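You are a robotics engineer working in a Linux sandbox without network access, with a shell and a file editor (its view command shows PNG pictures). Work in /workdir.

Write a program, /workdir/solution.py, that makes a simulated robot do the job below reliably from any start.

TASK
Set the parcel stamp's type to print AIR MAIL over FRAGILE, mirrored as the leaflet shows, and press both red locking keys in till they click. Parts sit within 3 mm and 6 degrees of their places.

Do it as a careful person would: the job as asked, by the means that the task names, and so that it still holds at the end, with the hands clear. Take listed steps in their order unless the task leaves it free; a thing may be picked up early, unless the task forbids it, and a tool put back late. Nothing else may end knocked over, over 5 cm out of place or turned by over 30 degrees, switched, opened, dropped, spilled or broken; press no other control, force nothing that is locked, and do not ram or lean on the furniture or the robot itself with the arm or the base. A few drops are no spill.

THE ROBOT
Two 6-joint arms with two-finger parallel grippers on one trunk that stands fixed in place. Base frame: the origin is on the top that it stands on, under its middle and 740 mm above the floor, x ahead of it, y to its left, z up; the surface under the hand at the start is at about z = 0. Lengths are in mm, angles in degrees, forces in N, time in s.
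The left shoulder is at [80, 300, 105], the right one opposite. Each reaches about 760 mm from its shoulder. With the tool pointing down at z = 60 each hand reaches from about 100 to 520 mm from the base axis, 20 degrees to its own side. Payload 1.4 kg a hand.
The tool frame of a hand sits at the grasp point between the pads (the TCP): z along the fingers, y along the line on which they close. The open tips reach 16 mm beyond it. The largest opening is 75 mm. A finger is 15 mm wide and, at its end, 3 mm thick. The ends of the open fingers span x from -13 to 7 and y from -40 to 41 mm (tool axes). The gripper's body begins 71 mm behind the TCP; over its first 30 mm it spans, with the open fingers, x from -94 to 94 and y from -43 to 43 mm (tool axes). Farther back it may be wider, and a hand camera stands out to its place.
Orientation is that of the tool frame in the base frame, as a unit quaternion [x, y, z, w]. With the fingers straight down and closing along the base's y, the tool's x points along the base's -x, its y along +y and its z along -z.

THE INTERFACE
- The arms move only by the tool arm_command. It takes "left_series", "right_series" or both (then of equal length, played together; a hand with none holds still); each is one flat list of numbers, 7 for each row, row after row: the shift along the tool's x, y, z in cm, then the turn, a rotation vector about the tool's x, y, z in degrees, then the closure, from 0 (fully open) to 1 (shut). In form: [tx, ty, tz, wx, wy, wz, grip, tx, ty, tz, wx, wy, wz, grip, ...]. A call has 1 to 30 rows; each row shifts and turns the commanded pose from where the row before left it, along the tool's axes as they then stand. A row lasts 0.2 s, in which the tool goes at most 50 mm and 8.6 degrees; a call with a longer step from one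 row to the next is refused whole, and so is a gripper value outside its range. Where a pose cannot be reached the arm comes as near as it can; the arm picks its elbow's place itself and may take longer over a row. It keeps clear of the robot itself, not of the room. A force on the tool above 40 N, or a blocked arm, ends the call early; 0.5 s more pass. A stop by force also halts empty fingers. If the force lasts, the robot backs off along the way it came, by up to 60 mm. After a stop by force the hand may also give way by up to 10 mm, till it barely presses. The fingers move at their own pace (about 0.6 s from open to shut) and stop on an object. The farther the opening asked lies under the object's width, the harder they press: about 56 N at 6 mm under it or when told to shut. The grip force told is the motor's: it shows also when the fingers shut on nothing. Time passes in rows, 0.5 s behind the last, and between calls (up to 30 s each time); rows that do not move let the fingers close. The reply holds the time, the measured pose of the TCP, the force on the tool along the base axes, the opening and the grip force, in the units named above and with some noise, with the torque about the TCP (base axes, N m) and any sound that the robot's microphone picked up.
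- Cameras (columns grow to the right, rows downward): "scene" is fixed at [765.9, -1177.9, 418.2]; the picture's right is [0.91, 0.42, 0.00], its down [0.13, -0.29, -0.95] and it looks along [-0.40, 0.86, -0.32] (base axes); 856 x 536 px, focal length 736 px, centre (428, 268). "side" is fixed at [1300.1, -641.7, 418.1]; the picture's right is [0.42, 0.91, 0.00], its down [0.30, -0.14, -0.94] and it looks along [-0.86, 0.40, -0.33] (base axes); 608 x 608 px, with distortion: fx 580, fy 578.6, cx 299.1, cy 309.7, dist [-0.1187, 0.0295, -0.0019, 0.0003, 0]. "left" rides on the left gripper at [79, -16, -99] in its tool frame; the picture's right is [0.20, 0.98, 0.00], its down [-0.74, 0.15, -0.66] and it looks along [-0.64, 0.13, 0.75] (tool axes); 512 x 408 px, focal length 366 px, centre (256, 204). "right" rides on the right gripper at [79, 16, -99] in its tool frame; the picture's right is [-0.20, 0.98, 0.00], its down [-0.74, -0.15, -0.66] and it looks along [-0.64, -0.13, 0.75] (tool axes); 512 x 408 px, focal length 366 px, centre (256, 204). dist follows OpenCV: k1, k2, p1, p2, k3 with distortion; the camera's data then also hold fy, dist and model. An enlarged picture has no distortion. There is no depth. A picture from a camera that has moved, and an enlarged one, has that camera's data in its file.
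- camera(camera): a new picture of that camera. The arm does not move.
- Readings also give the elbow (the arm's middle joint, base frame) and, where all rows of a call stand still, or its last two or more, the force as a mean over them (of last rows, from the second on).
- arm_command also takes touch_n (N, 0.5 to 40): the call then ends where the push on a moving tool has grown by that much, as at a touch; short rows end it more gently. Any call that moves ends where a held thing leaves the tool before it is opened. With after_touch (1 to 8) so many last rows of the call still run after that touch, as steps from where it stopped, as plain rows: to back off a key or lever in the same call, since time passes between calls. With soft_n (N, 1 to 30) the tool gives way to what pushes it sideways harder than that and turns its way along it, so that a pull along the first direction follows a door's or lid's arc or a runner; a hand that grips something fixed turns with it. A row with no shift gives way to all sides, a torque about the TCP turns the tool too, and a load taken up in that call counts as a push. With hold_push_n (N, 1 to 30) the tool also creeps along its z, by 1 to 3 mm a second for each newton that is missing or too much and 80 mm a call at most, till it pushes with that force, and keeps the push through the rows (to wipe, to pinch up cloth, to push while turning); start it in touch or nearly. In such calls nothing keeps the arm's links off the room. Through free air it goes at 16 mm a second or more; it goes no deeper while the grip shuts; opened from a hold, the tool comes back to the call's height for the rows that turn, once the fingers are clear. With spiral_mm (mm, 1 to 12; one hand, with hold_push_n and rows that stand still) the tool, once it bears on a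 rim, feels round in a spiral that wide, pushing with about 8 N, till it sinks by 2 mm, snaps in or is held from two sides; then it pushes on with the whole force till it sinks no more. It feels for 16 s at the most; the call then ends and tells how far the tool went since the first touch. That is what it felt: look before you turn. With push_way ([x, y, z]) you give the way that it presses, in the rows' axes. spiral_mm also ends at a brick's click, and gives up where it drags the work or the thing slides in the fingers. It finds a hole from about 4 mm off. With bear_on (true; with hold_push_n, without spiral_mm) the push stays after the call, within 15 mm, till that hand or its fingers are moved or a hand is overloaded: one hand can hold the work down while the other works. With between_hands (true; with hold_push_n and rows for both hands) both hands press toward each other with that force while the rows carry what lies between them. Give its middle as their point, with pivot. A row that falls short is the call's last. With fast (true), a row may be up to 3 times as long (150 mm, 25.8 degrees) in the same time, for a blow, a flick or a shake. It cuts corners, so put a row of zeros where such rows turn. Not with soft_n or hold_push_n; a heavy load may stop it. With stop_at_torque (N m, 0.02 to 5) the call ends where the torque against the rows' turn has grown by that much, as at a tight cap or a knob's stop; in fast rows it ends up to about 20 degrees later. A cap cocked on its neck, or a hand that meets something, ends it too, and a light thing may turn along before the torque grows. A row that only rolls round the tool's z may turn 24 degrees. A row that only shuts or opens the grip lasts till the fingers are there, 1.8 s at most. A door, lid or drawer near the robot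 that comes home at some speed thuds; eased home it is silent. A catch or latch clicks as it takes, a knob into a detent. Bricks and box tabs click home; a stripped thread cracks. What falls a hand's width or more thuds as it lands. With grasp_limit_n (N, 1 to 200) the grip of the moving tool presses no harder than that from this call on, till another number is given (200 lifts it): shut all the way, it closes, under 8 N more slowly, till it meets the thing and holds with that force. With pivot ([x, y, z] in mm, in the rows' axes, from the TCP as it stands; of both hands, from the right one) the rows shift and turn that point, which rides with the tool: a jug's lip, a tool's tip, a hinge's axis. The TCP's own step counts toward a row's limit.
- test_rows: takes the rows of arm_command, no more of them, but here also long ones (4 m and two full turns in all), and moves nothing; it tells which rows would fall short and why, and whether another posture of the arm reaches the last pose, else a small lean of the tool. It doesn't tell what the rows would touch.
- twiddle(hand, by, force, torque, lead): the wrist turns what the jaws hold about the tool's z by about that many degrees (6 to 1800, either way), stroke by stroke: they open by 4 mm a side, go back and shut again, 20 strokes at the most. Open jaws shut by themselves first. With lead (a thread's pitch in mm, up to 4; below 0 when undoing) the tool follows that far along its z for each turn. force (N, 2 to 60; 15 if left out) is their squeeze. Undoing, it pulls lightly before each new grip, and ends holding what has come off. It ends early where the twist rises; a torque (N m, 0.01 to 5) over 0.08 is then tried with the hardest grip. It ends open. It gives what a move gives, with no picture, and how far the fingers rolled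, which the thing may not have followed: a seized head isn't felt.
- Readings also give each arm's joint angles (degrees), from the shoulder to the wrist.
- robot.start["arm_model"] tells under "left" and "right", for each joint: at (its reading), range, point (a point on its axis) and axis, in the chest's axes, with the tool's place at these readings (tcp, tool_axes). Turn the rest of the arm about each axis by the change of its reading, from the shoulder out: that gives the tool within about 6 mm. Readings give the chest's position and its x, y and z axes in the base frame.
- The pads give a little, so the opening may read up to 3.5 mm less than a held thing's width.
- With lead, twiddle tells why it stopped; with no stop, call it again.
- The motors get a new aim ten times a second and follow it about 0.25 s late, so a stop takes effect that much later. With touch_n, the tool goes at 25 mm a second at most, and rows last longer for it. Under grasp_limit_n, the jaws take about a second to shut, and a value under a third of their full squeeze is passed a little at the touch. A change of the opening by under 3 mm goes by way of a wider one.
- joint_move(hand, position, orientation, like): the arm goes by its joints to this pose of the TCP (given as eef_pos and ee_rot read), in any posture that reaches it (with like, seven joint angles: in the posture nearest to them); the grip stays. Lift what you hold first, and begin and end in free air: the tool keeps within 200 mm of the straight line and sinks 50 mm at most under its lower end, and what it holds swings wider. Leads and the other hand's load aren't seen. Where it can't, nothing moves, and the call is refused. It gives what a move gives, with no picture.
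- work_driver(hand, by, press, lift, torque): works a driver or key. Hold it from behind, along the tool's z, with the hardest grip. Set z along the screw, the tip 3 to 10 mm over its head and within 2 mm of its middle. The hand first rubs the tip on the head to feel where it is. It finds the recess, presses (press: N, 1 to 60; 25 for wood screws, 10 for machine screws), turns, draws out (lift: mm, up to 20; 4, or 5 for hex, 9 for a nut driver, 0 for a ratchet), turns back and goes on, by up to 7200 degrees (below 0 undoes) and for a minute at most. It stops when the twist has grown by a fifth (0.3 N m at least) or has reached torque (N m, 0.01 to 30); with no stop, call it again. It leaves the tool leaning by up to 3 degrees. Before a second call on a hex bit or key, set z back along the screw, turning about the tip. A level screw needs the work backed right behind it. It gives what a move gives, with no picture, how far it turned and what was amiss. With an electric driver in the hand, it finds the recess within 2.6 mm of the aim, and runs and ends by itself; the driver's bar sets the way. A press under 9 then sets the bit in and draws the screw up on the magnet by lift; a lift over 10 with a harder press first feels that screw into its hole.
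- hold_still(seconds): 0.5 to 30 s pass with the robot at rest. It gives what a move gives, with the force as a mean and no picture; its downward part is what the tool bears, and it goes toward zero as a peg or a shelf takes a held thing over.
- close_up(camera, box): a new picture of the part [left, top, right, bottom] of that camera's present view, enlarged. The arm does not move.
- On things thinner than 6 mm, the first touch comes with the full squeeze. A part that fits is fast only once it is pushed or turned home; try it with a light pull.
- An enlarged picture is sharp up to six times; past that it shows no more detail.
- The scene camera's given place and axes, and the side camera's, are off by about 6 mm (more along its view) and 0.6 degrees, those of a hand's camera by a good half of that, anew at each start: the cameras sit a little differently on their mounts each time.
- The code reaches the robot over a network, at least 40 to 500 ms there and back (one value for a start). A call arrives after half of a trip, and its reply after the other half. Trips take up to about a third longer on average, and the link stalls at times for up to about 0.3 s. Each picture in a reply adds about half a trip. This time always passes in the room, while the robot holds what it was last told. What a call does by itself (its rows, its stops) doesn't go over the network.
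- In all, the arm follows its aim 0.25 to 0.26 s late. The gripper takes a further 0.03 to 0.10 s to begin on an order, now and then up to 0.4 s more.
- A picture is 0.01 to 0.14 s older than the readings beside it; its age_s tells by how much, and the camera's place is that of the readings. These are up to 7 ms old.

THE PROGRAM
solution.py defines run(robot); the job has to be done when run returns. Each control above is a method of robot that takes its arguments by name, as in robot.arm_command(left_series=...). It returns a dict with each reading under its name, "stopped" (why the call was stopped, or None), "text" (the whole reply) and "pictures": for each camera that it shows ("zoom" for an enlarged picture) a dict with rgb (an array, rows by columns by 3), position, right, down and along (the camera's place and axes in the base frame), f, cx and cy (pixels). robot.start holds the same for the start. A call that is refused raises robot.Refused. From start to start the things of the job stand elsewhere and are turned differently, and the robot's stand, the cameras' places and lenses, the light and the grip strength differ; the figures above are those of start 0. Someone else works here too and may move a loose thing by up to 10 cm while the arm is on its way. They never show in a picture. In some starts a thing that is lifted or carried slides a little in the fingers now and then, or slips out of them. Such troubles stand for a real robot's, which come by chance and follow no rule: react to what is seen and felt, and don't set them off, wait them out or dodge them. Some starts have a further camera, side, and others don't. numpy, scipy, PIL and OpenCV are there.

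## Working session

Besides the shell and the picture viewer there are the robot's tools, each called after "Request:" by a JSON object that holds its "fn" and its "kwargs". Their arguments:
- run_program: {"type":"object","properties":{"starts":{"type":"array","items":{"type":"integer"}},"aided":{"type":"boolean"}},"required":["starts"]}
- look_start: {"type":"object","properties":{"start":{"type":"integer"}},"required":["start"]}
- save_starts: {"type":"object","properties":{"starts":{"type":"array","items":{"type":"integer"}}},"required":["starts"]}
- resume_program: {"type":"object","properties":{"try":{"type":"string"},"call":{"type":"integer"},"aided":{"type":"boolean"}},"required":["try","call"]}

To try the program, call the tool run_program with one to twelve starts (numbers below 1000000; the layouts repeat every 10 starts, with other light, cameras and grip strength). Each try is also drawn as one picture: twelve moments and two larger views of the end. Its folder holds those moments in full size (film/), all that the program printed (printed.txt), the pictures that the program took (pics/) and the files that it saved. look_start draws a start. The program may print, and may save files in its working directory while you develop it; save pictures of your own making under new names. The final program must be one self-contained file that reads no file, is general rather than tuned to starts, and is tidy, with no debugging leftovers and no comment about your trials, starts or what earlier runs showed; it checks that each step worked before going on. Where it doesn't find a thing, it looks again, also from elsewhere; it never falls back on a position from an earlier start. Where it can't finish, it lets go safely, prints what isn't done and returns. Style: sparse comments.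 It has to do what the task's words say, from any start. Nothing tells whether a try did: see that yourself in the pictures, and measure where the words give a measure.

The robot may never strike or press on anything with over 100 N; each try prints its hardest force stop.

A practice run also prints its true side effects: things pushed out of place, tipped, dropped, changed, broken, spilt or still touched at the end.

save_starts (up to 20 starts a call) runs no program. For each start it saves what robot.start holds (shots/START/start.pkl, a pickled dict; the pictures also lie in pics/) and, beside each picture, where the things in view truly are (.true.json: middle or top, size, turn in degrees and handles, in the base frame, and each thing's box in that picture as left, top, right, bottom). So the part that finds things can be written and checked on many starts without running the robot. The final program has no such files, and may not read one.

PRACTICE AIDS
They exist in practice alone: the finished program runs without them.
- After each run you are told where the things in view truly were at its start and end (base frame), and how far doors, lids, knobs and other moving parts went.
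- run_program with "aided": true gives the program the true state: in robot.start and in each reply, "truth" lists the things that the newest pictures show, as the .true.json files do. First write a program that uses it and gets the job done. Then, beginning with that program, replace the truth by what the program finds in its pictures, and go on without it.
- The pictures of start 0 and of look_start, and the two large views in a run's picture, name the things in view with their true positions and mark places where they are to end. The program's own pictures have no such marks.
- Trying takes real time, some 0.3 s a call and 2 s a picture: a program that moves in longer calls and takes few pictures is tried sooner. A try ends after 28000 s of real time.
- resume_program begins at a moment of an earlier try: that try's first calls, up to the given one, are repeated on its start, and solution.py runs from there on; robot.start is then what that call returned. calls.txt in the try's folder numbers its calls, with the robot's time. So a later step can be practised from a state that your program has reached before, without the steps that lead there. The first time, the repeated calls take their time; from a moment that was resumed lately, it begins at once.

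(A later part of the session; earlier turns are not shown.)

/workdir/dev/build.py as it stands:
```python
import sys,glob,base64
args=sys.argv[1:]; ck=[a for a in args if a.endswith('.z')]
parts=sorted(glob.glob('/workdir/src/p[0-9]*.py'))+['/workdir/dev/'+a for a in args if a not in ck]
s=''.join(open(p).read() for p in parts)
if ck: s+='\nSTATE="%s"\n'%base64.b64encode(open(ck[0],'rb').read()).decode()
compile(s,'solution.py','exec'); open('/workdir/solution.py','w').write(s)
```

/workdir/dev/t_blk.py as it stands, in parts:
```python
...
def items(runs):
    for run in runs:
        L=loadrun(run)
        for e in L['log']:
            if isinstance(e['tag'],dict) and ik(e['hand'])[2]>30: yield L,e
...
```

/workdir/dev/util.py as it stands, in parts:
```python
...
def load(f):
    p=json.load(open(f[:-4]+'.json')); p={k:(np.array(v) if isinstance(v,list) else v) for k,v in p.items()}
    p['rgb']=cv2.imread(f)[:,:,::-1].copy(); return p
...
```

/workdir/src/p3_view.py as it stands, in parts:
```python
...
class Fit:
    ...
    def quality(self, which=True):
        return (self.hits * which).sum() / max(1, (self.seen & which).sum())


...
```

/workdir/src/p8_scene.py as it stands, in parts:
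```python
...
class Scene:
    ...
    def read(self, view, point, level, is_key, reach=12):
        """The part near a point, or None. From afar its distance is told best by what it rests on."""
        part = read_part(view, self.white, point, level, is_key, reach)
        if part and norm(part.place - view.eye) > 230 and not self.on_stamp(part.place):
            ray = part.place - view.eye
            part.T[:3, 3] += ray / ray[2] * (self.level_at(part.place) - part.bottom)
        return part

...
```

```bash
cd /workdir; cat src/p92*.py src/p93*.py
```

```text
# ---------------------------------------------------------------- setting the type

TEXT = ([*"AIR", BLANK, *"MAIL", KEY], [*"FRAGILE", KEY])  # each row from the end at the stamp's +x
GIVE = .1  # mm that the arm bends, unread, for each newton
HARDEST_PRESS = 22


def slot_of(row, index):
    """A part's place in the stamp's frame, with the type pushed to one end and the key to the other."""
    middle, half = CHANNELS[row]
    if TEXT[row][index] == KEY:
        return shift(KEY_SIZE[0] / 2 - half, middle, KEY_SIZE[2] / 2 - CHANNEL_DEPTH)
    return shift(half - TYPE_SIZE[0] * (index + .5), middle, TYPE_SIZE[2] / 2 - CHANNEL_DEPTH)


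def play_of(row):
    return 2 * CHANNELS[row][1] - sum(size_of(kind)[0] for kind in TEXT[row])


class Setter:
    """Sets a held part in its channel. Places are in the stamp's frame, as the last close look showed it."""

    def __init__(self, hand):
        self.hand, self.scene, self.arm = hand, hand.scene, hand.arm
        self.stamp = self.scene.stamp

    def held_at(self):
        return inv(self.stamp) @ self.arm.T @ self.scene.held.T

    def tool_for(self, T):
        return self.stamp @ T @ inv(self.scene.held.T)

    def move(self, x=0., z=0., mm=3):
        return self.arm.line(shift(*self.stamp[:3, :3] @ (x, 0, z)) @ self.arm.goal, mm)

    def fit_stamp(self, view):
        scene, bare = self.scene, copy.copy(view)
        if scene.held:
            bare.hide(scene.held.at(view.hand @ scene.held.T).corners(), 6)
        return fit_rails(bare, scene.stamp, sum(scene.rows, []))

    def measure(self, slot):
        """A close look at the stamp around a slot; None if the rails do not show where they should."""
        scene = self.scene
        view = self.arm.zoom(apply(scene.stamp, (slot[0, 3], slot[1, 3] / 3, 0)) + 12 * level(self.arm.T[:3, 0]), 115)
        fit = self.fit_stamp(view)
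        if fit.quality() < .45:
            return None
        self.stamp, seen = fit.T, inv(scene.stamp) @ fit.T
        scene.stamp = scene.stamp @ pose(rz(heading(seen[:, 0])), (0, seen[1, 3], 0))  # the rails tell little else
        return view

    def stands(self, view, part):
        """Whether a picture shows a part upright in its place, with the right letter the right way round."""
        if view is None:
            return False
        colour, lettered = part_colours(view, self.scene.white)[part.kind == KEY], part.kind in STROKES
        others = [other.at(self.stamp @ other.T).box() for row in self.scene.rows for other in row if other is not part]
        view.screen = Boxes(others + [(self.stamp, (-90, y - 9, -9), (90, y + 9, -.5)) for y in (-40, 0, 40)])
        fits = [fit_cuboid(view, colour, self.stamp @ shift(x) @ part.T, part.size, lettered, (4, .6, .5, .3, .5, .6),
                           self.stamp[:3, :3]) for x in (0, -3, 3, -6)]
        for fit in sorted(fits, key=Fit.quality, reverse=True)[:3]:
            if fit.quality() > .45 and apply(inv(self.stamp), fit.T[:3, 3])[2] < part.place[2] + 3:
                if lettered:
                    letter, T = read_letter(view, fit.T) or (None, fit.T)
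                    if letter == part.kind and gap(T, fit.T)[1] < 90:
                        return True
                else:
                    top = apply(fit.T, face_corners(part.size * (.6, .7, 1), 2, 1))
                    if sample(colour * view.free, view.project(np.vstack([top, top.mean(0)]))).mean() > .6:
                        return True
        return False

    def check_grip(self, slot):
        """Makes sure that the fingers, as they hold the part now, will stay off the rails and the neighbours."""
        T, balls = self.tool_for(slot), hand_balls(17)
        rails = Boxes([(self.stamp @ shift(z=-2), *box) for box in STAMP_BOXES] + self.scene.leaflet)
        types = Boxes([part.at(self.stamp @ part.T).box() for row in self.scene.rows for part in row] + self.scene.leaflet)
        if self.arm.slack(T) < 0 or min(rails.clearance(ik(T), balls), types.clearance(ik(T), balls) + .8) < 0:
            raise Setback("the part has shifted in the fingers")

    def hover(self, T, slot):
        """Brings the part over a place, and measures both the grip and the stamp there."""
        hand, scene = self.hand, self.scene
        self.stamp = scene.stamp
        self.check_grip(slot)
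        scene.travel(self.tool_for(shift(z=CHANNEL_DEPTH + 28) @ T))
        scene.stamp_in_doubt = True
        for height in (19, 28, 38):
            hand.feel_hold()
            self.arm.line(self.tool_for(shift(z=CHANNEL_DEPTH + height) @ T), 8)
            if hand.check_hold() and self.measure(slot):
                self.check_grip(slot)
                return
        raise Setback("the part or the stamp is not as it was")

    def sink(self, depth):
        """Goes down through what should be free air."""
        end, steps = self.arm.T[2, 3] - depth, math.ceil(depth / 8)
        for left in range(steps)[::-1]:
            if self.move(z=-depth / steps, mm=4) or self.arm.T[2, 3] > end + left * depth / steps + 4:
                raise Setback("something is in the way")

    def steer(self, T, tries, mm=40):
        """Nudges the part toward a pose in all but the way of the channel."""
        self.hand.feel_hold()
        self.arm.settle(self.tool_for(shift(self.held_at()[0, 3] - T[0, 3]) @ T), .6, tries, mm=mm)
        self.hand.feel_hold()

    def slide(self, x):
        """Eases the part along the channel, to a place or up against what stands before that."""
        for least, most in ((.7, 20), (1.5, 3)):
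            missing = x - self.held_at()[0, 3]
            if abs(missing) > least and self.move(x=np.clip(missing, -most, most)):
                raise Setback("the part is stuck")
            self.hand.feel_hold()

    def press(self, T):
        """Lowers the part onto a place from just above the rails; gives the height at which it bears."""
        above = shift(z=CHANNEL_DEPTH + 4) @ T
        if self.held_at()[2, 3] < above[2, 3] - 2:
            self.move(z=self.tool_for(above)[2, 3] - self.arm.goal[2, 3], mm=6)
        self.steer(above, 2)
        self.slide(T[0, 3])
        self.steer(above, 3)
        self.steer(shift(z=-3) @ T, 1, mm=3)
        return self.held_at()[2, 3] + GIVE * max(0, self.arm.force[2])

    def seat(self, T, offsets):
        """Tries a place and others close by till the part goes down between the rails, then eases off."""
        arm, highest = self.arm, -math.inf
        self.sink(self.held_at()[2, 3] - T[2, 3] - CHANNEL_DEPTH - 4)
        for offset in offsets:
            height = self.press(shift(*offset) @ T) - T[2, 3]
            highest = max(highest, height)
            if height < 4 or height < min(6, highest - 5):
                self.move(z=max(0, arm.T[2, 3] - arm.goal[2, 3] - 1))
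                return
        raise Setback("the part does not go into the channel")

    def set_block(self, row, slot):
        """The block comes down well away from its neighbour, and slides up to it in the channel."""
        self.hover(shift(-13) @ slot, slot)
        self.seat(shift(-8.5) @ slot, [(0, y) for y in (0, -1.8, 1.8, -3.5, 3.5)])
        self.slide(slot[0, 3] + 1)
        self.release(row, slot)

    def set_key(self, row, slot):
        """The key comes in from the side, and goes down along the last block."""
        self.hover(shift(-9) @ slot, slot)
        self.seat(shift(play_of(row)) @ slot, [(0, 0), (3, 0), (2, -1.8), (2, 1.8), (-2, 0), (6, 0)])
        self.slide(slot[0, 3] - 1)
        self.release(row, slot)

    def release(self, row, slot):
        """Lets go, and counts the part as set if it is seen to stand in its place."""
        scene, part = self.scene, self.scene.held
        self.arm.jaws(RELEASE_OPENING)
        scene.held, part.T = None, slot
        scene.rows[row].append(part)
        for rise in (30, 15, 20):
            self.move(z=rise, mm=12)
            if self.stands(self.measure(slot), part):
                scene.stamp_in_doubt = False
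                return
            self.arm.set_jaws(55)
        scene.rows[row].pop()
        raise Setback("the part does not stand in the channel")

    def come_over(self, ways, slot, opening, height):
        """Takes the empty hand to some height above the handiest of these poses; gives that pose."""
        scene, boxes, here = self.scene, self.scene.obstacles(), ik(self.arm.goal)

        def merit(T):
            ease = self.hand.ease([scene.stamp @ shift(z=z) @ T for z in (8, 30)], boxes, opening)
            return ease and 3 + ease - abs(ik(scene.stamp @ T) - here).max() / 100

        T = max(ways, key=merit)
        scene.travel(scene.stamp @ shift(z=30) @ T, opening)
        self.arm.line(scene.stamp @ shift(z=height + 5) @ T, 8)
        if not self.measure(slot):
            self.stamp = scene.stamp
        self.arm.settle(self.stamp @ shift(z=height) @ T)
        return T

    def justify(self, row):
        """Takes the row by a middle block and draws its second half up to the key, which shares out the play."""
        arm, half = self.arm, self.scene.rows[row][4:-1]
        ways = [Grasp(half[0], np.array([0, side, 0]), pitch, 0, 3).T for side in (-1, 1) for pitch in (10, 20)]
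        self.come_over(ways, half[0].T, RELEASE_OPENING, 14)
        self.sink(14)
        arm.jaws(0)
        gripped = abs(arm.opening - TYPE_SIZE[1]) < 3
        if gripped:
            self.move(x=-play_of(row) - 4, mm=2)
            for block in half:
                block.T = shift(-play_of(row)) @ block.T
        arm.jaws(RELEASE_OPENING)
        self.move(z=25, mm=12)
        return gripped

    def lock(self, row, along):
        """Presses on the key with the shut fingertips; True if it clicks."""
        arm, key = self.arm, self.scene.rows[row][-1]
        heard, turns = arm.clicks, [rz(turn) @ DOWN @ ry(-pitch) for turn in range(0, 360, 30) for pitch in (20, 30)]
        self.come_over([pose(R, key.place + (along, 0, KEY_SIZE[2] / 2) - R @ (7, 0, 16)) for R in turns], key.T, 0, 7)
        above = arm.goal
        for _ in range(9):
            if arm.clicks > heard or arm.force[2] > HARDEST_PRESS or self.move(z=-2.5):
                break
        arm.line(shift(z=20) @ above, 8)
        return arm.clicks > heard


# ---------------------------------------------------------------- the job

class Unfinished(Exception):
    """The job cannot go on."""


class Job:
    def __init__(self, robot):
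        self.arm = Arm(robot)
        self.scene = Scene(self.arm)
        self.troubles = Setback, robot.Refused
        self.hand = self.setter = None
        self.locked = [False] * len(TEXT)
        self.resurveys = 0

    def persist(self, step, tries):
        """Repeats a step till it reports success, and recovers from each setback."""
        troubled = False
        for _ in range(tries):
            try:
                if troubled:
                    self.recover()
                troubled = False
                if step():
                    return True
            except self.troubles:
                troubled = True
        return False

    def recover(self):
        """Gets the hand clear and empty, and the stamp known again."""
        arm, scene = self.arm, self.scene
        if arm.T[2, 3] < 140:
            arm.line(shift(z=25) @ arm.T, 10)
        if scene.held:
            self.hand.feel_hold()
            self.hand.lay_aside(scene.stamp @ slot_of(0, 4))
        if scene.stamp_in_doubt:
            scene.review_stamp()

    def survey(self):
        scene = self.scene
        if not self.hand:
            scene.find_leaflet(scene.calibrate())
            self.hand = Hand(scene)
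            self.setter = Setter(self.hand)
        while scene.search(3):
            pass
        return True

    def name_blank(self):
        """A block is the blank if it has no letter on any side, or none on top while all letters are found."""
        scene = self.scene
        known = [part.kind for part in scene.parts + scene.set_parts()]
        wanted = [kind for row in TEXT for kind in row if kind in STROKES]
        complete = all(known.count(kind) >= wanted.count(kind) for kind in wanted)
        for part in sorted((part for part in scene.parts if part.kind is None), key=lambda part: -len(part.bare)):
            unseen = part.unseen_faces()
            if not len(unseen) or complete and unseen[0, 2] < .5 and len(part.bare) > 1:
                part.kind = BLANK
                part.face_toward(UP)
                return True
        return False

    def find(self, kind):
        """The part to pick next: a stray on the stamp, one of a kind, or a block to turn over for its letter."""
        scene = self.scene
        for _ in range(50):
            strays = [part for part in scene.parts if scene.on_stamp(part.place)]
            if strays:
                return min(strays, key=lambda part: 300 * part.setbacks + part.place @ scene.stamp[:3, 0])
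            alike = [part for part in scene.parts if part.kind == kind]
            if alike:
                return min(alike, key=lambda part: 300 * part.setbacks + norm(part.place - scene.stamp[:3, 3]))
            unread = [part for part in scene.parts if part.kind is None and kind != KEY]
            unread.sort(key=lambda part: (part.setbacks, norm(part.place - self.arm.T[:3, 3])))
            if any(scene.inspect(part) for part in unread) or kind == BLANK and self.name_blank() or scene.search(.3):
                continue
            for part in unread:
                if len(part.unseen_faces()) and part.setbacks < 3:
                    part.face_toward(part.unseen_faces()[0])
                    return part
            if self.resurveys == 3:
                raise Unfinished(f"no {kind} is to be found")
            self.resurveys += 1
            scene.unseen[:] = True
            scene.review_stamp()
        raise Setback("the search goes on too long")

    def step(self, row):
        """One pick toward the next place in a row; True once that place is filled."""
        scene = self.scene
        index = len(scene.rows[row])
        kind, slot = TEXT[row][index], slot_of(row, index)
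        part, heard = self.find(kind), self.arm.clicks
        part.setbacks += 1
        part.looks = 0
        if self.hand.fetch(part, scene.stamp @ slot):
            with self.hand.attempt(scene.stamp @ slot @ inv(part.T)):
                (self.setter.set_key if kind == KEY else self.setter.set_block)(row, slot)
            self.locked[row] = kind == KEY and self.arm.clicks > heard
        part.setbacks -= 1
        return len(scene.rows[row]) > index

    def lock(self, row):
        self.locked[row] = self.locked[row] or any(self.setter.lock(row, along) for along in (-.5, 2, -3))
        return self.locked[row]

    def work(self):
        self.arm.park_left()
        self.arm.line(polar(0, 300, 170, 5))
        if not self.persist(self.survey, 4):
            raise Unfinished("the stamp cannot be found")
        for row, text in enumerate(TEXT):
            for kind in text:
                if not self.persist(lambda: self.step(row), 18):
                    raise Unfinished(f"the {kind} of row {row + 1} cannot be set")
            if not self.persist(lambda: self.setter.justify(row), 3):
                print(f"Row {row + 1} is not evened out.")
            self.persist(lambda: self.lock(row), 3)

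    def withdraw(self):
        """Puts down what the hand holds, and takes it away from the stamp."""
        self.scene.stamp_in_doubt = False
        if self.scene.held:
            self.recover()
        boxes = self.scene.obstacles()
        rests = [polar(azimuth, 300, 190, 5) for azimuth in (-35, -10, 15, -60)] + [shift(z=60) @ self.arm.goal]
        return any(self.scene.roomy(T, boxes) and self.scene.reaches(T) for T in rests)

    def report(self):
        for row, text in enumerate(TEXT):
            missing = text[len(self.scene.rows[row]):]
            if missing:
                print(f"Row {row + 1} still lacks: {', '.join(missing)}.")
            elif not self.locked[row]:
                print(f"The key of row {row + 1} has not clicked.")


def run(robot):
    job = Job(robot)
    try:
        job.work()
    except Unfinished as reason:
        print(f"Not done: {reason}.")
    if not job.persist(job.withdraw, 4):
        print("The hand is not withdrawn.")
    job.report()
```

```bash
cd /workdir; grep -v -E "TEXT|reread" runs/030_start15/printed.txt | cut -c1-220 | tail -60; cd dev; python3 - <<'E'
import pickle,numpy as np
L=pickle.load(open('layouts.pkl','rb'))
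print(type(L))
for k in (L if isinstance(L,dict) else range(len(L))):
    v=L[k]; print(k,type(v), (list(v.keys()) if isinstance(v,dict) else len(v)))
    break
E
```

```text
[27 c247 14s] plan M final=True b-0.06 p6>6 o25 e0.8
[30 c254 14s] plan M final=True b-0.06 p6>6 o36 e1.7
[32 c261 14s] check_hold 1.73 19.0 [-5.2  0.7 17.5] [ 1. -0. 90.]
[32 c261 14s] FINAL
[33 c264 15s] check_hold 1.72 19.0 [-5.6  0.6 18.1] [ 1. -0. 90.]
[33 c267 15s] put_down M@[433, -394, 11] z+ yaw-108
[33 c267 15s] ===== None@[747, -298, 11] z+ yaw134
[33 c268 31s] plan None final=False b-1.61 p53>53 o45 e2.0 LOOSE skew21 [  3.  64.  42.  23. 108.  38.] [-106.   28.]
[35 c274 46s] plan None final=False b-1.31 p53>53 o45 e1.5 LOOSE skew22 [  2.  65.  41.  23. 108.  38.] [-106.   28.]
[36 c283 46s] check_hold 1.72 19.4 [ 8.6 -0.  16.4] [-0. 90. -0.]
[36 c285 46s] check_hold 1.72 19.3 [ 8.6 -0.  16.4] [ 0. 89. -1.]
[36 c288 46s] put_down None@[640, -272, 10] y+ yaw134
[36 c288 46s] truth ('blank typ', [646.0, -276.0, 11.0], -35.0, 0)
[36 c289 48s] plan None final=False b0.00 p46>31 o32 e2.0
[38 c294 50s] plan None final=False b0.00 p46>31 o32 e2.0
[40 c304 50s] check_hold 1.73 15.0 [-1.9  0.3 17.8] [ 0. 87.  3.]
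[41 c307 50s] check_hold 1.7 15.0 [-1.8  0.1 17.6] [ -0.  79. -11.]
[41 c310 50s] put_down None@[311, -323, 10] y+ yaw39
[41 c310 50s] truth ('blank typ', [316.0, -324.0, 11.0], -140.0, 0)
[41 c311 51s] plan None final=False b0.91 p-25>48 o32 e1.2
[43 c316 52s] plan None final=False b0.91 p-25>48 o32 e1.5
[45 c324 53s] check_hold 1.78 15.3 [-0.4 -0.1 19.1] [-0. 89.  1.]
[46 c327 53s] check_hold 1.61 15.2 [-0.5 -0.1 19.2] [-0. 16. 75.]
[46 c330 53s] put_down None@[315, -324, 11] z+ yaw55
[46 c330 53s] truth ('blank typ', [318.0, -325.0, 10.0], -124.0, 90)
[47 c333 54s] inspect None@[311, -320, 11] z+ yaw57 [(0, 1), (1, 1), (2, -1), (2, 1)]
[47 c334 56s] plan None final=False b0.00 p25>25 o32 e2.0
[49 c339 57s] plan None final=False b0.00 p25>25 o32 e2.0
[51 c347 57s] check_hold 1.83 15.0 [-1.8  0.4 19.5] [ 0. 90. -0.]
[52 c350 57s] check_hold 1.72 15.0 [-1.8  0.5 19.5] [-0. 90. -0.]
[52 c353 57s] put_down None@[408, -131, 10] y+ yaw-139
[52 c353 57s] truth ('blank typ', [416.0, -134.0, 10.0], 41.0, 90)
[53 c356 59s] inspect None@[408, -128, 10] y+ yaw-138 [(0, 1), (1, -1), (1, 1), (2, -1), (2, 1)]
[53 c356 59s] ===== None@[652, -579, 8] x- yaw-164
[53 c357 80s] plan None final=False b-0.89 p50>50 o42 e1.8 LOOSE skew14 [-21.  62.  45.  29. 116.  40.] [-135.  -36.]
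[55 c363 102s] plan None final=False b-0.89 p50>50 o42 e1.8 LOOSE skew14 [-21.  61.  45.  29. 116.  40.] [-135.  -36.]
[56 c372 103s] check_hold 1.72 19.0 [ 7.1 -0.  15.9] [-90.   0.   0.]
[56 c374 103s] check_hold 1.72 19.0 [ 7.1 -0.  15.9] [-89.   1.   0.]
[56 c377 103s] put_down None@[521, -619, 8] x- yaw106
[56 c377 103s] truth ('letter l ', [525.0, -614.0, 8.0], -158.0, 90)
[57 c380 103s] inspect None@[522, -610, 9] x- yaw112 [(0, -1), (1, 1), (2, -1), (2, 1)]
[57 c381 104s] plan None final=False b0.00 p38>25 o36 e2.0
[60 c387 106s] plan None final=False b0.00 p38>25 o36 e2.0
[62 c395 106s] check_hold 1.68 18.7 [-0.2  0.7 24.1] [-90.  -0.  -0.]
[63 c398 106s] check_hold 1.84 18.7 [-0.2  0.7 24.3] [-77.   0. -13.]
[63 c401 106s] put_down None@[457, -467, 8] x- yaw-24
[63 c401 106s] truth ('letter l ', [462.0, -470.0, 8.0], -44.0, 90)
[64 c404 107s] inspect L@[459, -465, 8] x- yaw-24 [(0, -1), (1, -1)]
[64 c405 107s] plan L final=False b0.91 p-25>48 o36 e1.7
[66 c410 108s] plan L final=False b0.91 p-25>48 o36 e1.7
[68 c419 109s] check_hold 1.79 19.3 [-0.8  0.3 18.8] [-90.  -0.   0.]
[69 c422 109s] check_hold 1.84 19.3 [-1.1  0.1 19.3] [-16.  -0.  74.]
[69 c425 109s] put_down L@[458, -468, 11] z+ yaw-98
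[69 c425 109s] truth ('letter l ', [464.0, -463.0, 12.0], -97.0, 0)
[69 c426 109s] plan L final=True b0.15 p24>24 o36 e2.0
[72 c432 110s] plan L final=True b0.15 p24>24 o36 e2.0
[74 c441 110s] check_hold 1.77 18.9 [ 1.2  0.2 17.8] [ 0. -0. 90.]
[74 c441 110s] FINAL
[75 c444 110s] check_hold 1.79 18.9 [ 1.3  0.3 17.4] [ 0.  0. 90.]
[75 c447 110s] put_down L@[459, -462, 11] z+ yaw-97
<class 'dict'>
0 <class 'list'> 17
```

```bash
cd /workdir/dev; python3 - <<'E'
import pickle,numpy as np
L=pickle.load(open('layouts.pkl','rb'))
print(L[0][0])
for k,v in L.items():
    s=[]
    for x in v:
        c=np.array(x['centre']); r=np.hypot(c[0]-60,c[1]+300)
        n=x['name']
        if 'block' in n or 'key' in n:
            s.append(f"{n.replace('letter ','').replace(' type block','').replace('locking ','')[:9]}:r{r:.0f}{'T' if x.get('tilt',0)>20 else ''}{'^' if c[2]>14 else ''}")
        else: s.append(f"[{n[:12]} {c.round().tolist()} {x.get('yaw')}]")
    print(k,' '.join(s))
E
sed -i 's/if fit.quality() < .45:\n            return None/XX/' ../src/p92_set.py; python3 - <<'E'
import re
p='/workdir/src/p92_set.py'; s=open(p).read()
s=s.replace("""        if fit.quality() < .45:
            return None""","""        if fit.quality() < .4:
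            return None""")
open(p,'w').write(s)
E
python3 build.py dbg.py watch.py
```

```text
{'name': 'letter a type block', 'centre': [100.0, -38.0, 12.0], 'size': [16.0, 20.0, 23.0], 'yaw': -82.0, 'tilt': 0, 'foot_top_z': [0.0, 23.0]}
0 a:r265 a:r549 a:r273^ i:r176 i:r401 i:r315 r:r677 r:r336 blank:r458 m:r272 l:r410 l:r556 f:r139 g:r218 e:r393 key:r450 key:r711
1 a:r478 a:r366 a:r139 i:r300 i:r212 i:r215 r:r367 r:r414 blank:r388 m:r497 l:r660 l:r518 f:r469 g:r390 e:r408 key:r443
2 a:r439 a:r336 a:r153 i:r207 i:r253 i:r311 r:r737 r:r462 blank:r416 m:r529 l:r270 l:r485 f:r454 g:r428 e:r319 key:r438
3 a:r257 a:r316 i:r184 i:r352 i:r365 r:r654 r:r430 blank:r181 m:r337 l:r423 l:r332 f:r380 g:r325 e:r324 key:r433 key:r393 a:r204
4 a:r446 a:r399 a:r498 i:r226 i:r145 i:r98 r:r479 r:r270 blank:r726 m:r446 l:r305 l:r487 f:r377 g:r486 e:r150 key:r700
5 a:r390 a:r418 a:r197 i:r454 i:r390 i:r201 r:r442 r:r377 blank:r687 m:r474T l:r656T l:r554 f:r419 g:r218T e:r379 key:r532
6 a:r438 a:r391 a:r121 i:r416 i:r207 i:r345T r:r572 r:r523^ blank:r500 m:r520 l:r268 l:r638 f:r387 g:r349 e:r206 key:r331
7 a:r295 a:r216 a:r161 i:r399 i:r386 i:r161 r:r390 r:r475 blank:r558 m:r439 l:r311 l:r362 f:r343 g:r362 e:r186T key:r641T
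8 a:r422 a:r175 a:r298 i:r324 i:r533 i:r200 r:r307 r:r322 blank:r275 m:r314 l:r345 l:r203 f:r400T g:r486 e:r460 key:r348
9 a:r290 a:r214 a:r445 i:r334 i:r139 i:r289 r:r379 r:r375 blank:r225 m:r366 l:r329 l:r285 f:r561 g:r351 e:r309 key:r331^
```

Request:
{"fn": "run_program", "kwargs": {"starts": [39]}}

```text
start 39: the program ran to its end; ended at 1267 s after 905 calls; force stops 0; side effects: none; picture: runs/031_start39/film.png
truly, at the start (base frame, mm): letter a type block middle [130.0, -19.0, 12.0], turned 118.0 degrees; letter a type block middle [145.0, -104.0, 12.0], turned -80.0 degrees; letter a type block middle [125.0, 140.0, 12.0], turned -94.0 degrees; letter i type block middle [259.0, -32.0, 12.0], turned -105.0 degrees; letter i type block middle [139.0, -186.0, 12.0], turned -10.0 degrees; letter i type block middle [346.0, -262.0, 12.0], turned 112.0 degrees; letter r type block middle [417.0, -172.0, 12.0], turned 118.0 degrees; letter r type block middle [409.0, -438.0, 12.0], turned -162.0 degrees; blank type block middle [272.0, -376.0, 11.0], turned -107.0 degrees; letter m type block middle [425.0, -276.0, 12.0], turned 177.0 degrees; letter l type block middle [377.0, -388.0, 12.0], turned 99.0 degrees; letter l type block middle [345.0, -302.0, 12.0], turned 123.0 degrees; letter f type block middle [255.0, 226.0, 12.0], turned 100.0 degrees; letter g type block middle [400.0, -214.0, 12.0], turned 54.0 degrees; letter e type block middle [333.0, -155.0, 12.0], turned -2.0 degrees; locking key middle [274.0, -552.0, 19.0], turned -27.0 degrees
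truly, at the end (base frame, mm): letter a type block middle [264.0, -183.0, 80.0], turned -90.0 degrees; letter a type block middle [265.0, -265.0, 80.0], turned -90.0 degrees; letter a type block middle [225.0, -224.0, 80.0], turned -90.0 degrees; letter i type block middle [264.0, -166.0, 80.0], turned -90.0 degrees; letter i type block middle [225.0, -191.0, 80.0], turned 90.0 degrees; letter i type block middle [264.0, -248.0, 80.0], turned 90.0 degrees; letter r type block middle [264.0, -232.0, 80.0], turned -90.0 degrees; letter r type block middle [225.0, -241.0, 80.0], turned -90.0 degrees; blank type block middle [264.0, -215.0, 79.0], turned -90.0 degrees; letter m type block middle [264.0, -199.0, 80.0], turned -90.0 degrees; letter l type block middle [226.0, -175.0, 80.0], turned -90.0 degrees; letter l type block middle [264.0, -150.0, 80.0], turned -90.0 degrees; letter f type block middle [226.0, -257.0, 80.0], turned -90.0 degrees; letter g type block middle [225.0, -208.0, 80.0], turned -90.0 degrees; letter e type block middle [225.0, -159.0, 80.0], turned -90.0 degrees; locking key middle [225.0, -144.0, 78.0], turned 90.0 degrees
l=False b0.00 p-5>-5 o36 e1.6
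[197 c789 72s] reread True E@[353, -152, 11] z+ yaw-0 0.6
[198 c791 73s] plan E final=False b0.00 p-5>-5 o36 e1.6
[199 c794 73s] reread True E@[353, -152, 12] z+ yaw-1 0.9
[200 c798 73s] check_hold 1.76 18.8 [ 1.5  0.6 16.2] [-0.  0. 89.]
[201 c801 73s] check_hold 1.7 18.8 [ 1.2  0.5 16.7] [-0. -0. 89.]
[201 c804 74s] put_down E@[408, -177, 11] z+ yaw-75
[201 c804 74s] find E E@[408, -177, 11] z+ yaw-75
[201 c805 74s] plan E final=True b-0.22 p12>12 o36 e1.9
[202 c808 74s] reread True E@[409, -176, 12] z+ yaw-75 0.9
[203 c810 74s] plan E final=True b-0.22 p12>12 o36 e1.8
[204 c813 74s] reread True E@[409, -175, 12] z+ yaw-75 1.2
[205 c817 74s] check_hold 1.81 19.2 [ 1.9  0.5 16.8] [ 0. -0. 90.]
[206 c821 74s] check_hold 1.74 19.2 [ 2.3  0.5 16.3] [ 0. -0. 90.]
[207 c822 75s] measure True 0.73 [0.2 1.3 2.3] -88.75 side-1
[207 c827 75s] slide -48.1 [-48.4 -19.4  13.8] F [-3.  1.  2.]
[207 c829 75s] press [-48.1 -20. ] h 8.53 [-47.5 -22.2] F 23.5
[207 c833 75s] slide -48.1 [-47.9 -22.7  15.3] F [ 1. -1.  0.]
[207 c837 75s] press [-48.1 -21.8] h 8.86 [-47.8 -22.3] F 22.5
[207 c840 75s] slide -48.1 [-48.1 -17.7  14.8] F [-2.  1.  1.]
[207 c842 75s] press [-48.1 -18.2] h 1.21 [-47.6 -19.1] F 5.5
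[207 c845 75s] slide -38.6 [-39.8 -17.6   0.7] F [-4.  1.  2.]
[208 c848 75s] measure True 0.8 [1.  1.7 2.6] -88.95 side-1
[208 c848 75s] stands E True [-0.1  0.1  0. ] q 0.89
[208 c848 75s] find key key@[297, -556, 19] z+ yaw154
[208 c849 75s] plan key final=True b-0.22 p12>12 o36 e2.0
[209 c852 76s] reread True key@[293, -555, 21] z+ yaw155 11.2
[210 c854 76s] plan key final=True b-0.22 p12>12 o36 e1.9
[211 c857 76s] reread True key@[293, -555, 21] z+ yaw155 10.4
[212 c863 76s] check_hold 1.83 18.7 [ 3.2  0.3 16.9] [ 1.  0. 89.]
[213 c867 76s] check_hold 1.84 18.7 [ 2.9  0.3 17.3] [ 1.  0. 89.]
[214 c868 77s] measure True 0.78 [-0.6  1.5  2.7] -88.57 side-1
[214 c874 77s] slide -54.6 [-55.8 -18.2  14. ] F [-2.  2.  1.]
[214 c878 77s] press [-54.6 -20. ] h 0.12 [-56.8 -19.1] F 2.0
[214 c880 77s] slide -58.4 [-57.3 -19.5  -0.3] F [ 3. -1. -0.]
[215 c883 77s] measure True 0.69 [-0.3  1.2  3.1] -88.51 side-1
[215 c883 77s] stands key True [0.5 0.6 0.2] q 0.92
[216 c887 78s] measure True 0.67 [-0.6  0.3  0.5] -89.27 side-1
[216 c895 78s] justify True
[217 c899 78s] measure True 0.65 [-1.9  1.2  0.9] -88.82 side-1
[217 c904 78s] TEXT heard: snap
[217 c905 78s] lock True (1, -0.5)
The hand is not withdrawn.
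[217 c905 78s] END [9, 8] [True, True]
```

View /workdir/runs/031_start39/film.png

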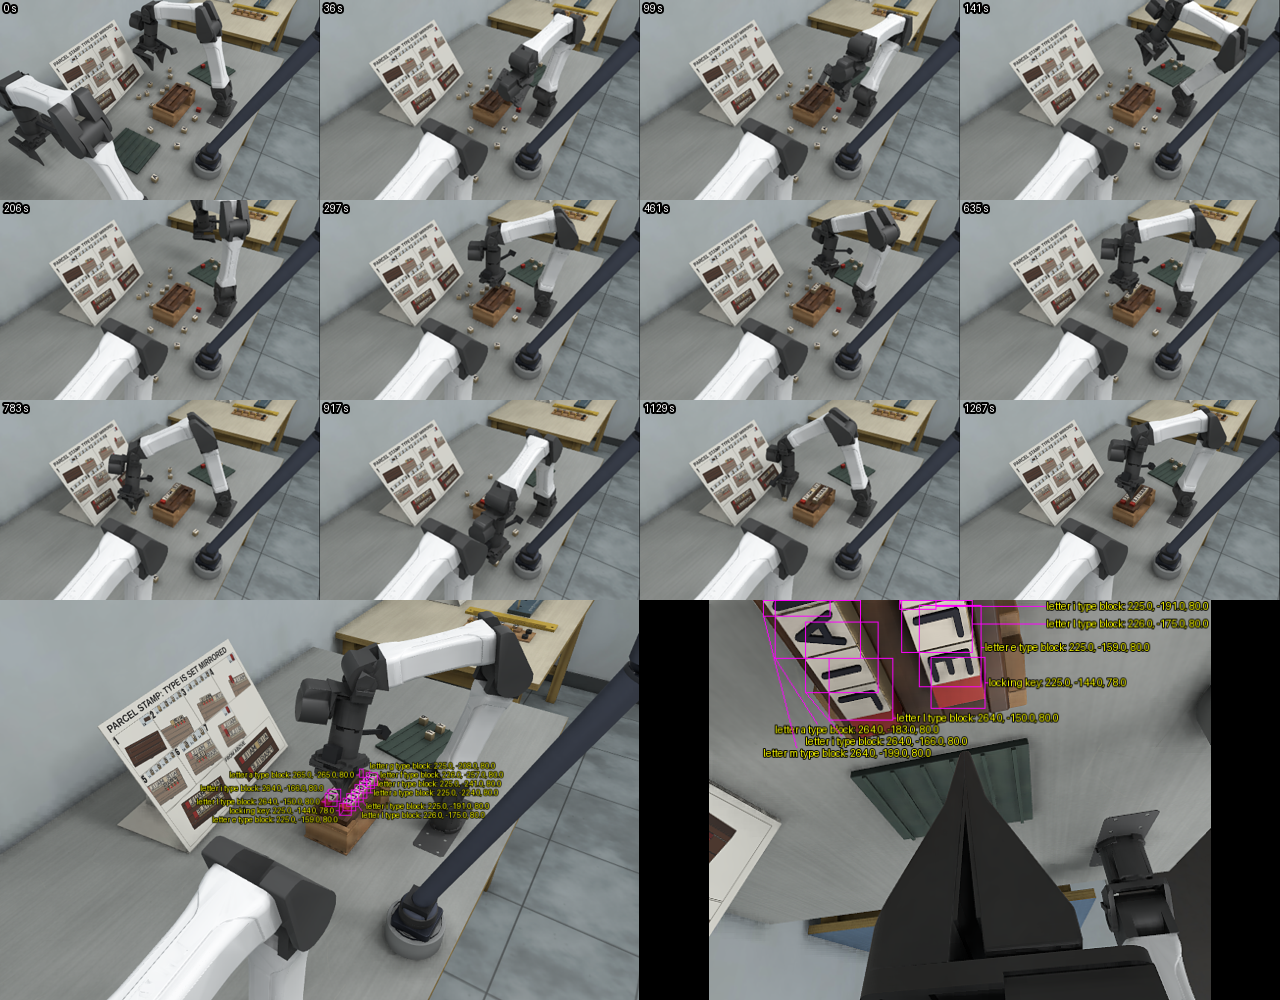

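```bash
cd /workdir; grep -v -E "reread|check_hold" runs/031_start39/printed.txt | cut -c1-200 | head -230; ls runs/031_start39
```

```text
[65 c161 23s] survey A@[150, -17, 11] z+ yaw119 I@[281, -26, 11] z+ yaw77 None@[143, 143, 11] z+ yaw88 F@[275, 237, 11] z+ yaw101 None@[295, -377, 11] z+ yaw73 L@[368, -302, 11] z+ yaw123 L@[402, -388
[65 c161 23s] find A A@[167, -94, 11] z+ yaw-79
[65 c162 23s] plan A final=True b-0.15 p0>0 o36 e1.5
[67 c167 24s] plan A final=True b-0.15 p0>0 o36 e1.5
[71 c179 25s] measure True 0.83 [ 1.3 -1.5  0.2] -88.91 side-1
[71 c184 25s] slide 56.1 [55.6 20.7 14.5] F [-2.  3.  1.]
[71 c187 25s] press [56.1 20. ] h 2.69 [56.  19.5] F 8.4
[71 c190 25s] slide 65.6 [60.3 20.5  1.7] F [-8. -1. 15.]
[72 c193 25s] measure True 0.86 [ 1.8 -2.   0.4] -88.94 side-1
[72 c193 25s] stands A True [-4.6 -0.7  0.6] q 0.68
[72 c193 25s] find I I@[160, -177, 11] z+ yaw170
[72 c194 25s] plan I final=True b-0.06 p6>6 o36 e1.3
[74 c199 26s] refused right hand would fall short: row 3 (row 3: the arm would meet the robot's body; short by 10.0 mm and 0.0 degrees; no clear posture reaches the last pose from here; it does with t
[74 c200 26s] refused right hand would fall short: row 4 (row 4: the arm would meet the robot's body; short by 10.0 mm and 0.0 degrees; no clear posture reaches the last pose from here; it does with t
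[74 c201 26s] plan I final=True b-0.06 p6>6 o36 e1.3
[76 c208 26s] ! travel no free way
[76 c208 26s] !! SETBACK no free way
[77 c215 28s] put_down I@[121, -107, 11] z+ yaw170
[77 c215 28s] recover None
[77 c215 28s] find I I@[371, -258, 11] z+ yaw113
[77 c216 29s] plan I final=True b-0.22 p12>12 o36 e1.6
[80 c222 29s] plan I final=True b-0.22 p12>12 o25 e1.3
[84 c235 30s] measure True 0.74 [ 0.2 -1.1  0.6] -88.8 side-1
[84 c240 30s] slide 40.1 [39.9 21.1 14.6] F [-2.  1. -0.]
[84 c244 30s] press [40.1 20. ] h 8.5 [40.2 16.1] F 24.0
[84 c247 30s] slide 40.1 [40.  18.2 14.8] F [-0. -1. -2.]
[84 c248 30s] press [40.1 18.2] h 7.98 [40.5 15.1] F 23.5
[84 c251 30s] slide 40.1 [39.6 21.8 14.7] F [-0. -3. -3.]
[84 c252 30s] press [40.1 21.8] h 2.17 [40.5 20.9] F 8.0
[84 c255 30s] slide 49.6 [42.7 21.4  1.6] F [-4.  1.  8.]
[85 c258 31s] measure True 0.8 [ 1.8 -1.   0.2] -88.99 side-1
[85 c258 31s] stands I True [ 2.9 -0.8  0.3] q 0.99
[85 c258 31s] find R R@[437, -170, 11] z+ yaw119
[85 c259 31s] plan R final=True b-0.22 p12>12 o36 e1.6
[88 c265 32s] plan R final=True b-0.22 p12>12 o36 e1.7
[92 c277 33s] measure True 0.69 [-0.5 -0.6 -0.4] -88.94 side-1
[92 c280 33s] slide 24.1 [23.2 20.1 15.1] F [-2.  0. -1.]
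[92 c284 33s] press [24.1 20. ] h 3.43 [22.8 19.8] F 10.0
[92 c287 33s] slide 33.6 [27.4 20.8  2.8] F [-4.  1. 13.]
[93 c290 33s] measure True 0.76 [ 0.6 -0.2  0.5] -88.98 side-1
[93 c290 33s] stands R True [-7.  -0.7  0.4] q 0.66
[94 c293 34s] inspect None@[293, -376, 11] z+ yaw74 [(1, 1), (2, 1)]
[95 c296 37s] inspect A@[138, 152, 11] z+ yaw-93 [(0, 1), (1, 1)]
[95 c296 37s] find blank blank@[293, -376, 11] z+ yaw74
[95 c297 38s] plan blank final=True b-0.22 p12>12 o36 e1.6
[97 c302 38s] plan blank final=True b-0.22 p12>12 o36 e1.6
[101 c314 39s] measure True 0.74 [0.9 0.1 0.9] -88.97 side-1
[101 c317 39s] slide 8.1 [ 7.5 20.9 14.7] F [-1.  4.  1.]
[101 c321 39s] press [ 8.1 20. ] h 2.32 [ 7.  19.8] F 6.5
[101 c324 39s] slide 17.6 [13.5 20.7  1.8] F [-3.  1.  9.]
[102 c327 40s] measure True 0.76 [ 0.7 -0.2  0.8] -88.93 side-1
[102 c327 40s] stands blank True [-2.9 -0.6  0.3] q 0.93
[102 c327 40s] find M M@[448, -274, 11] z+ yaw178
[102 c328 40s] plan M final=True b-0.22 p12>12 o36 e1.7
[104 c333 40s] plan M final=True b-0.22 p12>12 o36 e1.8
[108 c347 41s] measure True 0.71 [2.6 1.2 3.1] -88.75 side-1
[108 c352 41s] slide -7.9 [-8.1 21.3 14.9] F [-3.  2.  1.]
[108 c356 41s] press [-7.9 20. ] h 1.83 [-7.8 19.3] F 7.0
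[108 c359 41s] slide 1.6 [-1.9 20.3  1.2] F [-3. -1.  4.]
[109 c362 42s] measure True 0.76 [0.7 0.7 1.2] -88.92 side-1
[109 c362 42s] stands M True [-1.9 -1.2  0.4] q 0.84
[109 c362 42s] find A A@[150, -17, 11] z+ yaw119
[109 c363 42s] plan A final=True b-0.06 p6>6 o36 e1.3
[111 c368 42s] plan A final=True b-0.06 p6>6 o36 e1.3
[115 c382 43s] measure True 0.76 [-1.2 -0.1 -0.1] -88.53 side+1
[115 c387 43s] slide -23.9 [-24.5  19.9  13.7] F [-0.  2.  1.]
[115 c391 43s] press [-23.9  20. ] h 2.25 [-24.4  19.3] F 6.2
[115 c394 43s] slide -14.4 [-16.6  20.    1.4] F [-4.  3.  2.]
[116 c397 44s] measure True 0.84 [ 1.9 -0.   0.4] -88.76 side+1
[116 c397 44s] stands A True [-5.8  0.1  0.3] q 0.82
[116 c397 44s] find I I@[281, -26, 11] z+ yaw77
[116 c398 44s] plan I final=True b-0.22 p12>12 o36 e1.8
[118 c403 45s] plan I final=True b-0.22 p12>12 o36 e1.9
[122 c417 46s] measure True 0.7 [0.2 1.3 1. ] -88.73 side-1
[122 c422 46s] slide -39.9 [-41.2  21.   14. ] F [-3.  2.  1.]
[122 c425 46s] press [-39.9  20. ] h 1.63 [-41.3  19.8] F 1.9
[122 c428 46s] slide -30.4 [-32.7  21.1   1.5] F [-2. -0.  4.]
[123 c431 46s] measure True 0.68 [1.  1.8 1.4] -88.89 side-1
[123 c431 46s] stands I True [-1.4 -0.4  0.3] q 0.77
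[123 c431 46s] find L L@[367, -301, 12] z+ yaw124
[123 c432 46s] plan L final=True b-0.22 p12>12 o36 e1.9
[125 c437 47s] plan L final=True b-0.22 p12>12 o36 e1.9
[129 c449 48s] measure True 0.68 [0.6 1.8 1.6] -88.84 side-1
[129 c453 48s] slide -55.9 [-56.4  20.6  14. ] F [-3.  2.  1.]
[129 c456 48s] press [-55.9  20. ] h 1.35 [-56.4  20.3] F 1.8
[129 c459 48s] slide -46.4 [-50.1  20.9   1.1] F [-4.  2.  5.]
[130 c462 49s] measure True 0.67 [1.1 1.9 1.5] -88.92 side-1
[130 c462 49s] stands L True [-2.5 -0.9  0.3] q 0.78
[130 c462 49s] find key key@[170, -234, 10] z+ yaw99
[130 c463 49s] plan key final=True b-0.15 p0>0 o25 e1.5
[132 c468 49s] plan key final=True b-0.15 p0>0 o25 e1.5
[136 c481 50s] measure True 0.73 [1.3 1.9 1.5] -88.85 side-1
[136 c486 50s] slide -62.4 [-63.3  20.6  13.5] F [-3.  3.  1.]
[136 c488 50s] press [-62.4  20. ] h 2.11 [-63.4  20.5] F 9.0
[136 c491 50s] slide -66.6 [-64.9  19.9   1.7] F [ 3. -2.  4.]
[137 c494 50s] measure True 0.73 [1.1 1.1 2.2] -88.7 side-1
[137 c494 50s] stands key True [ 1.  -0.2  0.2] q 0.7
[138 c498 51s] measure True 0.7 [1.4 0.6 1. ] -88.93 side-1
[138 c507 51s] justify True
[139 c511 51s] measure True 0.67 [0.7 2.3 1.8] -88.94 side-1
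[139 c517 51s] TEXT heard: snap
[139 c518 51s] lock True (0, -0.5)
[139 c518 51s] find F F@[275, 237, 11] z+ yaw101
[139 c519 53s] plan F final=False b0.00 p46>31 o36 e2.0
[140 c522 53s] lose F@[275, 237, 11] z+ yaw101
[142 c524 53s] !! SETBACK the part is not where it was
[142 c525 53s] recover None
[142 c525 53s] find F F@[314, 190, 21] z+ yaw101
[142 c526 55s] plan F final=False b0.00 p38>25 o36 e2.0
[144 c531 57s] plan F final=False b0.00 p38>25 o36 e2.0
[147 c546 58s] put_down F@[383, -57, 11] z+ yaw101
[147 c546 58s] find F F@[383, -57, 11] z+ yaw101
[147 c547 58s] plan F final=True b-0.06 p6>6 o36 e1.3
[149 c552 58s] plan F final=True b-0.06 p6>6 o36 e1.2
[153 c565 59s] measure True 0.79 [ 0.6 -1.   1.3] -88.96 side+1
[153 c570 59s] slide 47.9 [ 48.8 -19.   14.6] F [-2.  2.  0.]
[153 c572 59s] press [ 47.9 -20. ] h 2.15 [ 48.6 -20.7] F 9.0
[153 c575 59s] slide 57.4 [ 55.8 -19.8   0.9] F [-2.  1.  6.]
[154 c578 59s] measure True 0.75 [ 0.6 -2.   1. ] -88.8 side+1
[154 c578 59s] stands F True [-1.4  0.7 -0.6] q 0.9
[154 c578 59s] find R R@[436, -439, 11] z+ yaw-161
[154 c579 59s] plan R final=True b-0.22 p12>12 o36 e1.5
[156 c584 60s] plan R final=True b-0.22 p12>12 o36 e1.5
[160 c598 61s] measure True 0.67 [-0.2 -0.9  1.9] -88.64 side-1
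[160 c602 61s] slide 31.9 [ 31.5 -18.3  14.3] F [-2.  1.  1.]
[160 c604 61s] press [ 31.9 -20. ] h 7.68 [ 33.  -23.4] F 25.2
[160 c608 61s] slide 31.9 [ 31.9 -22.8  15.6] F [-0. -1. -1.]
[160 c611 61s] press [ 31.9 -21.8] h 7.58 [ 32.4 -23.2] F 25.9
[160 c613 61s] slide 31.9 [ 31.5 -17.7  14.3] F [-0. -2. -2.]
[160 c614 61s] press [ 31.9 -18.2] h 2.25 [ 31.6 -19.1] F 7.9
[160 c617 61s] slide 41.4 [ 35.3 -17.8   1.7] F [-6.  0.  8.]
[161 c620 61s] measure True 0.7 [ 0.7 -0.5  1.2] -89.1 side-1
[161 c620 61s] stands R True [-6.4 -0.3 -0.3] q 0.86
[161 c620 61s] find A A@[138, 152, 11] z+ yaw-93
[161 c621 62s] plan A final=False b0.00 p46>31 o36 e2.0
[163 c626 63s] plan A final=False b0.00 p46>31 o36 e2.0
[166 c641 64s] put_down A@[119, 61, 11] z+ yaw-92
[166 c641 64s] find A A@[119, 61, 11] z+ yaw-92
[166 c642 64s] plan A final=True b-0.22 p12>12 o36 e1.6
[168 c647 64s] plan A final=True b-0.22 p12>12 o36 e1.6
[172 c659 65s] measure True 0.67 [ 0.7 -0.2  1.9] -88.83 side-1
[172 c664 65s] slide 15.9 [ 15.3 -19.2  14.3] F [-2.  2.  1.]
[172 c666 65s] press [ 15.9 -20. ] h 1.25 [ 14.5 -19.2] F 4.9
[172 c669 65s] slide 25.4 [ 24.  -18.4   0.6] F [-3.  0.  6.]
[173 c672 66s] measure True 0.71 [-0.1  0.2  1.6] -89.1 side-1
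[173 c672 66s] stands A True [1.5 0.1 0.1] q 0.71
[173 c672 66s] find G G@[422, -214, 12] z+ yaw54
[173 c673 66s] plan G final=True b-0.06 p6>6 o36 e1.2
[175 c678 66s] plan G final=True b-0.06 p6>6 o36 e1.2
[179 c690 67s] measure True 0.66 [-0.4  0.2  0.5] -88.78 side+1
[179 c695 67s] slide -0.1 [ -1.1 -19.2  14.4] F [-2.  2.  0.]
[179 c699 67s] press [ -0.1 -20. ] h 2.86 [ -1.7 -20.4] F 8.0
[179 c702 67s] slide 9.4 [  6.6 -19.6   1.7] F [-2.  1.  3.]
[180 c705 67s] measure True 0.63 [ 0.9 -0.6  0.3] -88.86 side+1
[180 c705 67s] stands G True [-3.1  1.1  0.2] q 0.88
[180 c705 67s] find I I@[121, -107, 11] z+ yaw170
[180 c706 67s] plan I final=True b-0.22 p12>12 o36 e1.8
[182 c711 68s] plan I final=True b-0.36 p24>24 o36 e1.9
[184 c716 68s] plan I final=True b-0.36 p24>24 o36 e1.9
[188 c730 69s] measure True 0.66 [-0.   1.2  2.3] -88.95 side-1
[188 c734 69s] slide -16.1 [-16.2 -18.5  15.6] F [-1.  2.  1.]
[188 c737 69s] press [-16.1 -20. ] h 7.5 [-15.6 -23.4] F 24.6
[188 c741 69s] slide -16.1 [-16.1 -21.6  14.9] F [-1.  2. -0.]
[188 c742 69s] press [-16.1 -21.8] h 8.42 [-16.3 -24.2] F 23.9
[188 c745 69s] slide -16.1 [-16.2 -17.4  14.8] F [ 1. -2. -2.]
[188 c749 69s] press [-16.1 -18.2] h 0.88 [-16.2 -19.4] F 4.9
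[188 c752 69s] slide -6.6 [ -7.7 -18.5   0.4] F [-4.  3.  3.]
[189 c755 69s] measure True 0.62 [1.4 0.7 2.4] -89.02 side-1
[189 c755 69s] stands I True [ 3.7  0.1 -0.2] q 0.88
[189 c755 69s] find L L@[402, -388, 11] z+ yaw100
[189 c756 70s] plan L final=True b-0.36 p24>24 o36 e2.0
[191 c761 70s] plan L final=True b-0.36 p24>24 o36 e2.0
[195 c773 71s] measure True 0.6 [0.  2.1 0.1] -89.31 side-1
[195 c777 71s] slide -32.1 [-33.5 -19.1  14.2] F [-3.  3.  2.]
[195 c779 71s] press [-32.1 -20. ] h 3.15 [-33.1 -20.1] F 10.7
[195 c782 71s] slide -22.6 [-29.  -18.7   2.6] F [-4.  1.  7.]
[196 c785 71s] measure True 0.61 [-2.   2.1  0.3] -89.3 side-1
[196 c785 71s] stands L True [-2.8 -0.3  0.4] q 0.82
[196 c785 71s] find E E@[355, -151, 11] z+ yaw-1
[196 c786 72s] plan E final=False b0.00 p-5>-5 o36 e1.6
[198 c791 73s] plan E final=False b0.00 p-5>-5 o36 e1.6
[201 c804 74s] put_down E@[408, -177, 11] z+ yaw-75
[201 c804 74s] find E E@[408, -177, 11] z+ yaw-75
[201 c805 74s] plan E final=True b-0.22 p12>12 o36 e1.9
[203 c810 74s] plan E final=True b-0.22 p12>12 o36 e1.8
[207 c822 75s] measure True 0.73 [0.2 1.3 2.3] -88.75 side-1
[207 c827 75s] slide -48.1 [-48.4 -19.4  13.8] F [-3.  1.  2.]
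[207 c829 75s] press [-48.1 -20. ] h 8.53 [-47.5 -22.2] F 23.5
[207 c833 75s] slide -48.1 [-47.9 -22.7  15.3] F [ 1. -1.  0.]
[207 c837 75s] press [-48.1 -21.8] h 8.86 [-47.8 -22.3] F 22.5
[207 c840 75s] slide -48.1 [-48.1 -17.7  14.8] F [-2.  1.  1.]
[207 c842 75s] press [-48.1 -18.2] h 1.21 [-47.6 -19.1] F 5.5
[207 c845 75s] slide -38.6 [-39.8 -17.6   0.7] F [-4.  1.  2.]
[208 c848 75s] measure True 0.8 [1.  1.7 2.6] -88.95 side-1
[208 c848 75s] stands E True [-0.1  0.1  0. ] q 0.89
[208 c848 75s] find key key@[297, -556, 19] z+ yaw154
[208 c849 75s] plan key final=True b-0.22 p12>12 o36 e2.0
[210 c854 76s] plan key final=True b-0.22 p12>12 o36 e1.9
[214 c868 77s] measure True 0.78 [-0.6  1.5  2.7] -88.57 side-1
[214 c874 77s] slide -54.6 [-55.8 -18.2  14. ] F [-2.  2.  1.]
[214 c878 77s] press [-54.6 -20. ] h 0.12 [-56.8 -19.1] F 2.0
[214 c880 77s] slide -58.4 [-57.3 -19.5  -0.3] F [ 3. -1. -0.]
[215 c883 77s] measure True 0.69 [-0.3  1.2  3.1] -88.51 side-1
[215 c883 77s] stands key True [0.5 0.6 0.2] q 0.92
[216 c887 78s] measure True 0.67 [-0.6  0.3  0.5] -89.27 side-1
[216 c895 78s] justify True
[217 c899 78s] measure True 0.65 [-1.9  1.2  0.9] -88.82 side-1
[217 c904 78s] TEXT heard: snap
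[217 c905 78s] lock True (1, -0.5)
The hand is not withdrawn.
[217 c905 78s] END [9, 8] [True, True]
calls.txt
ck_0161.z
film
film.png
log.pkl
pics
printed.txt
solution.py
```

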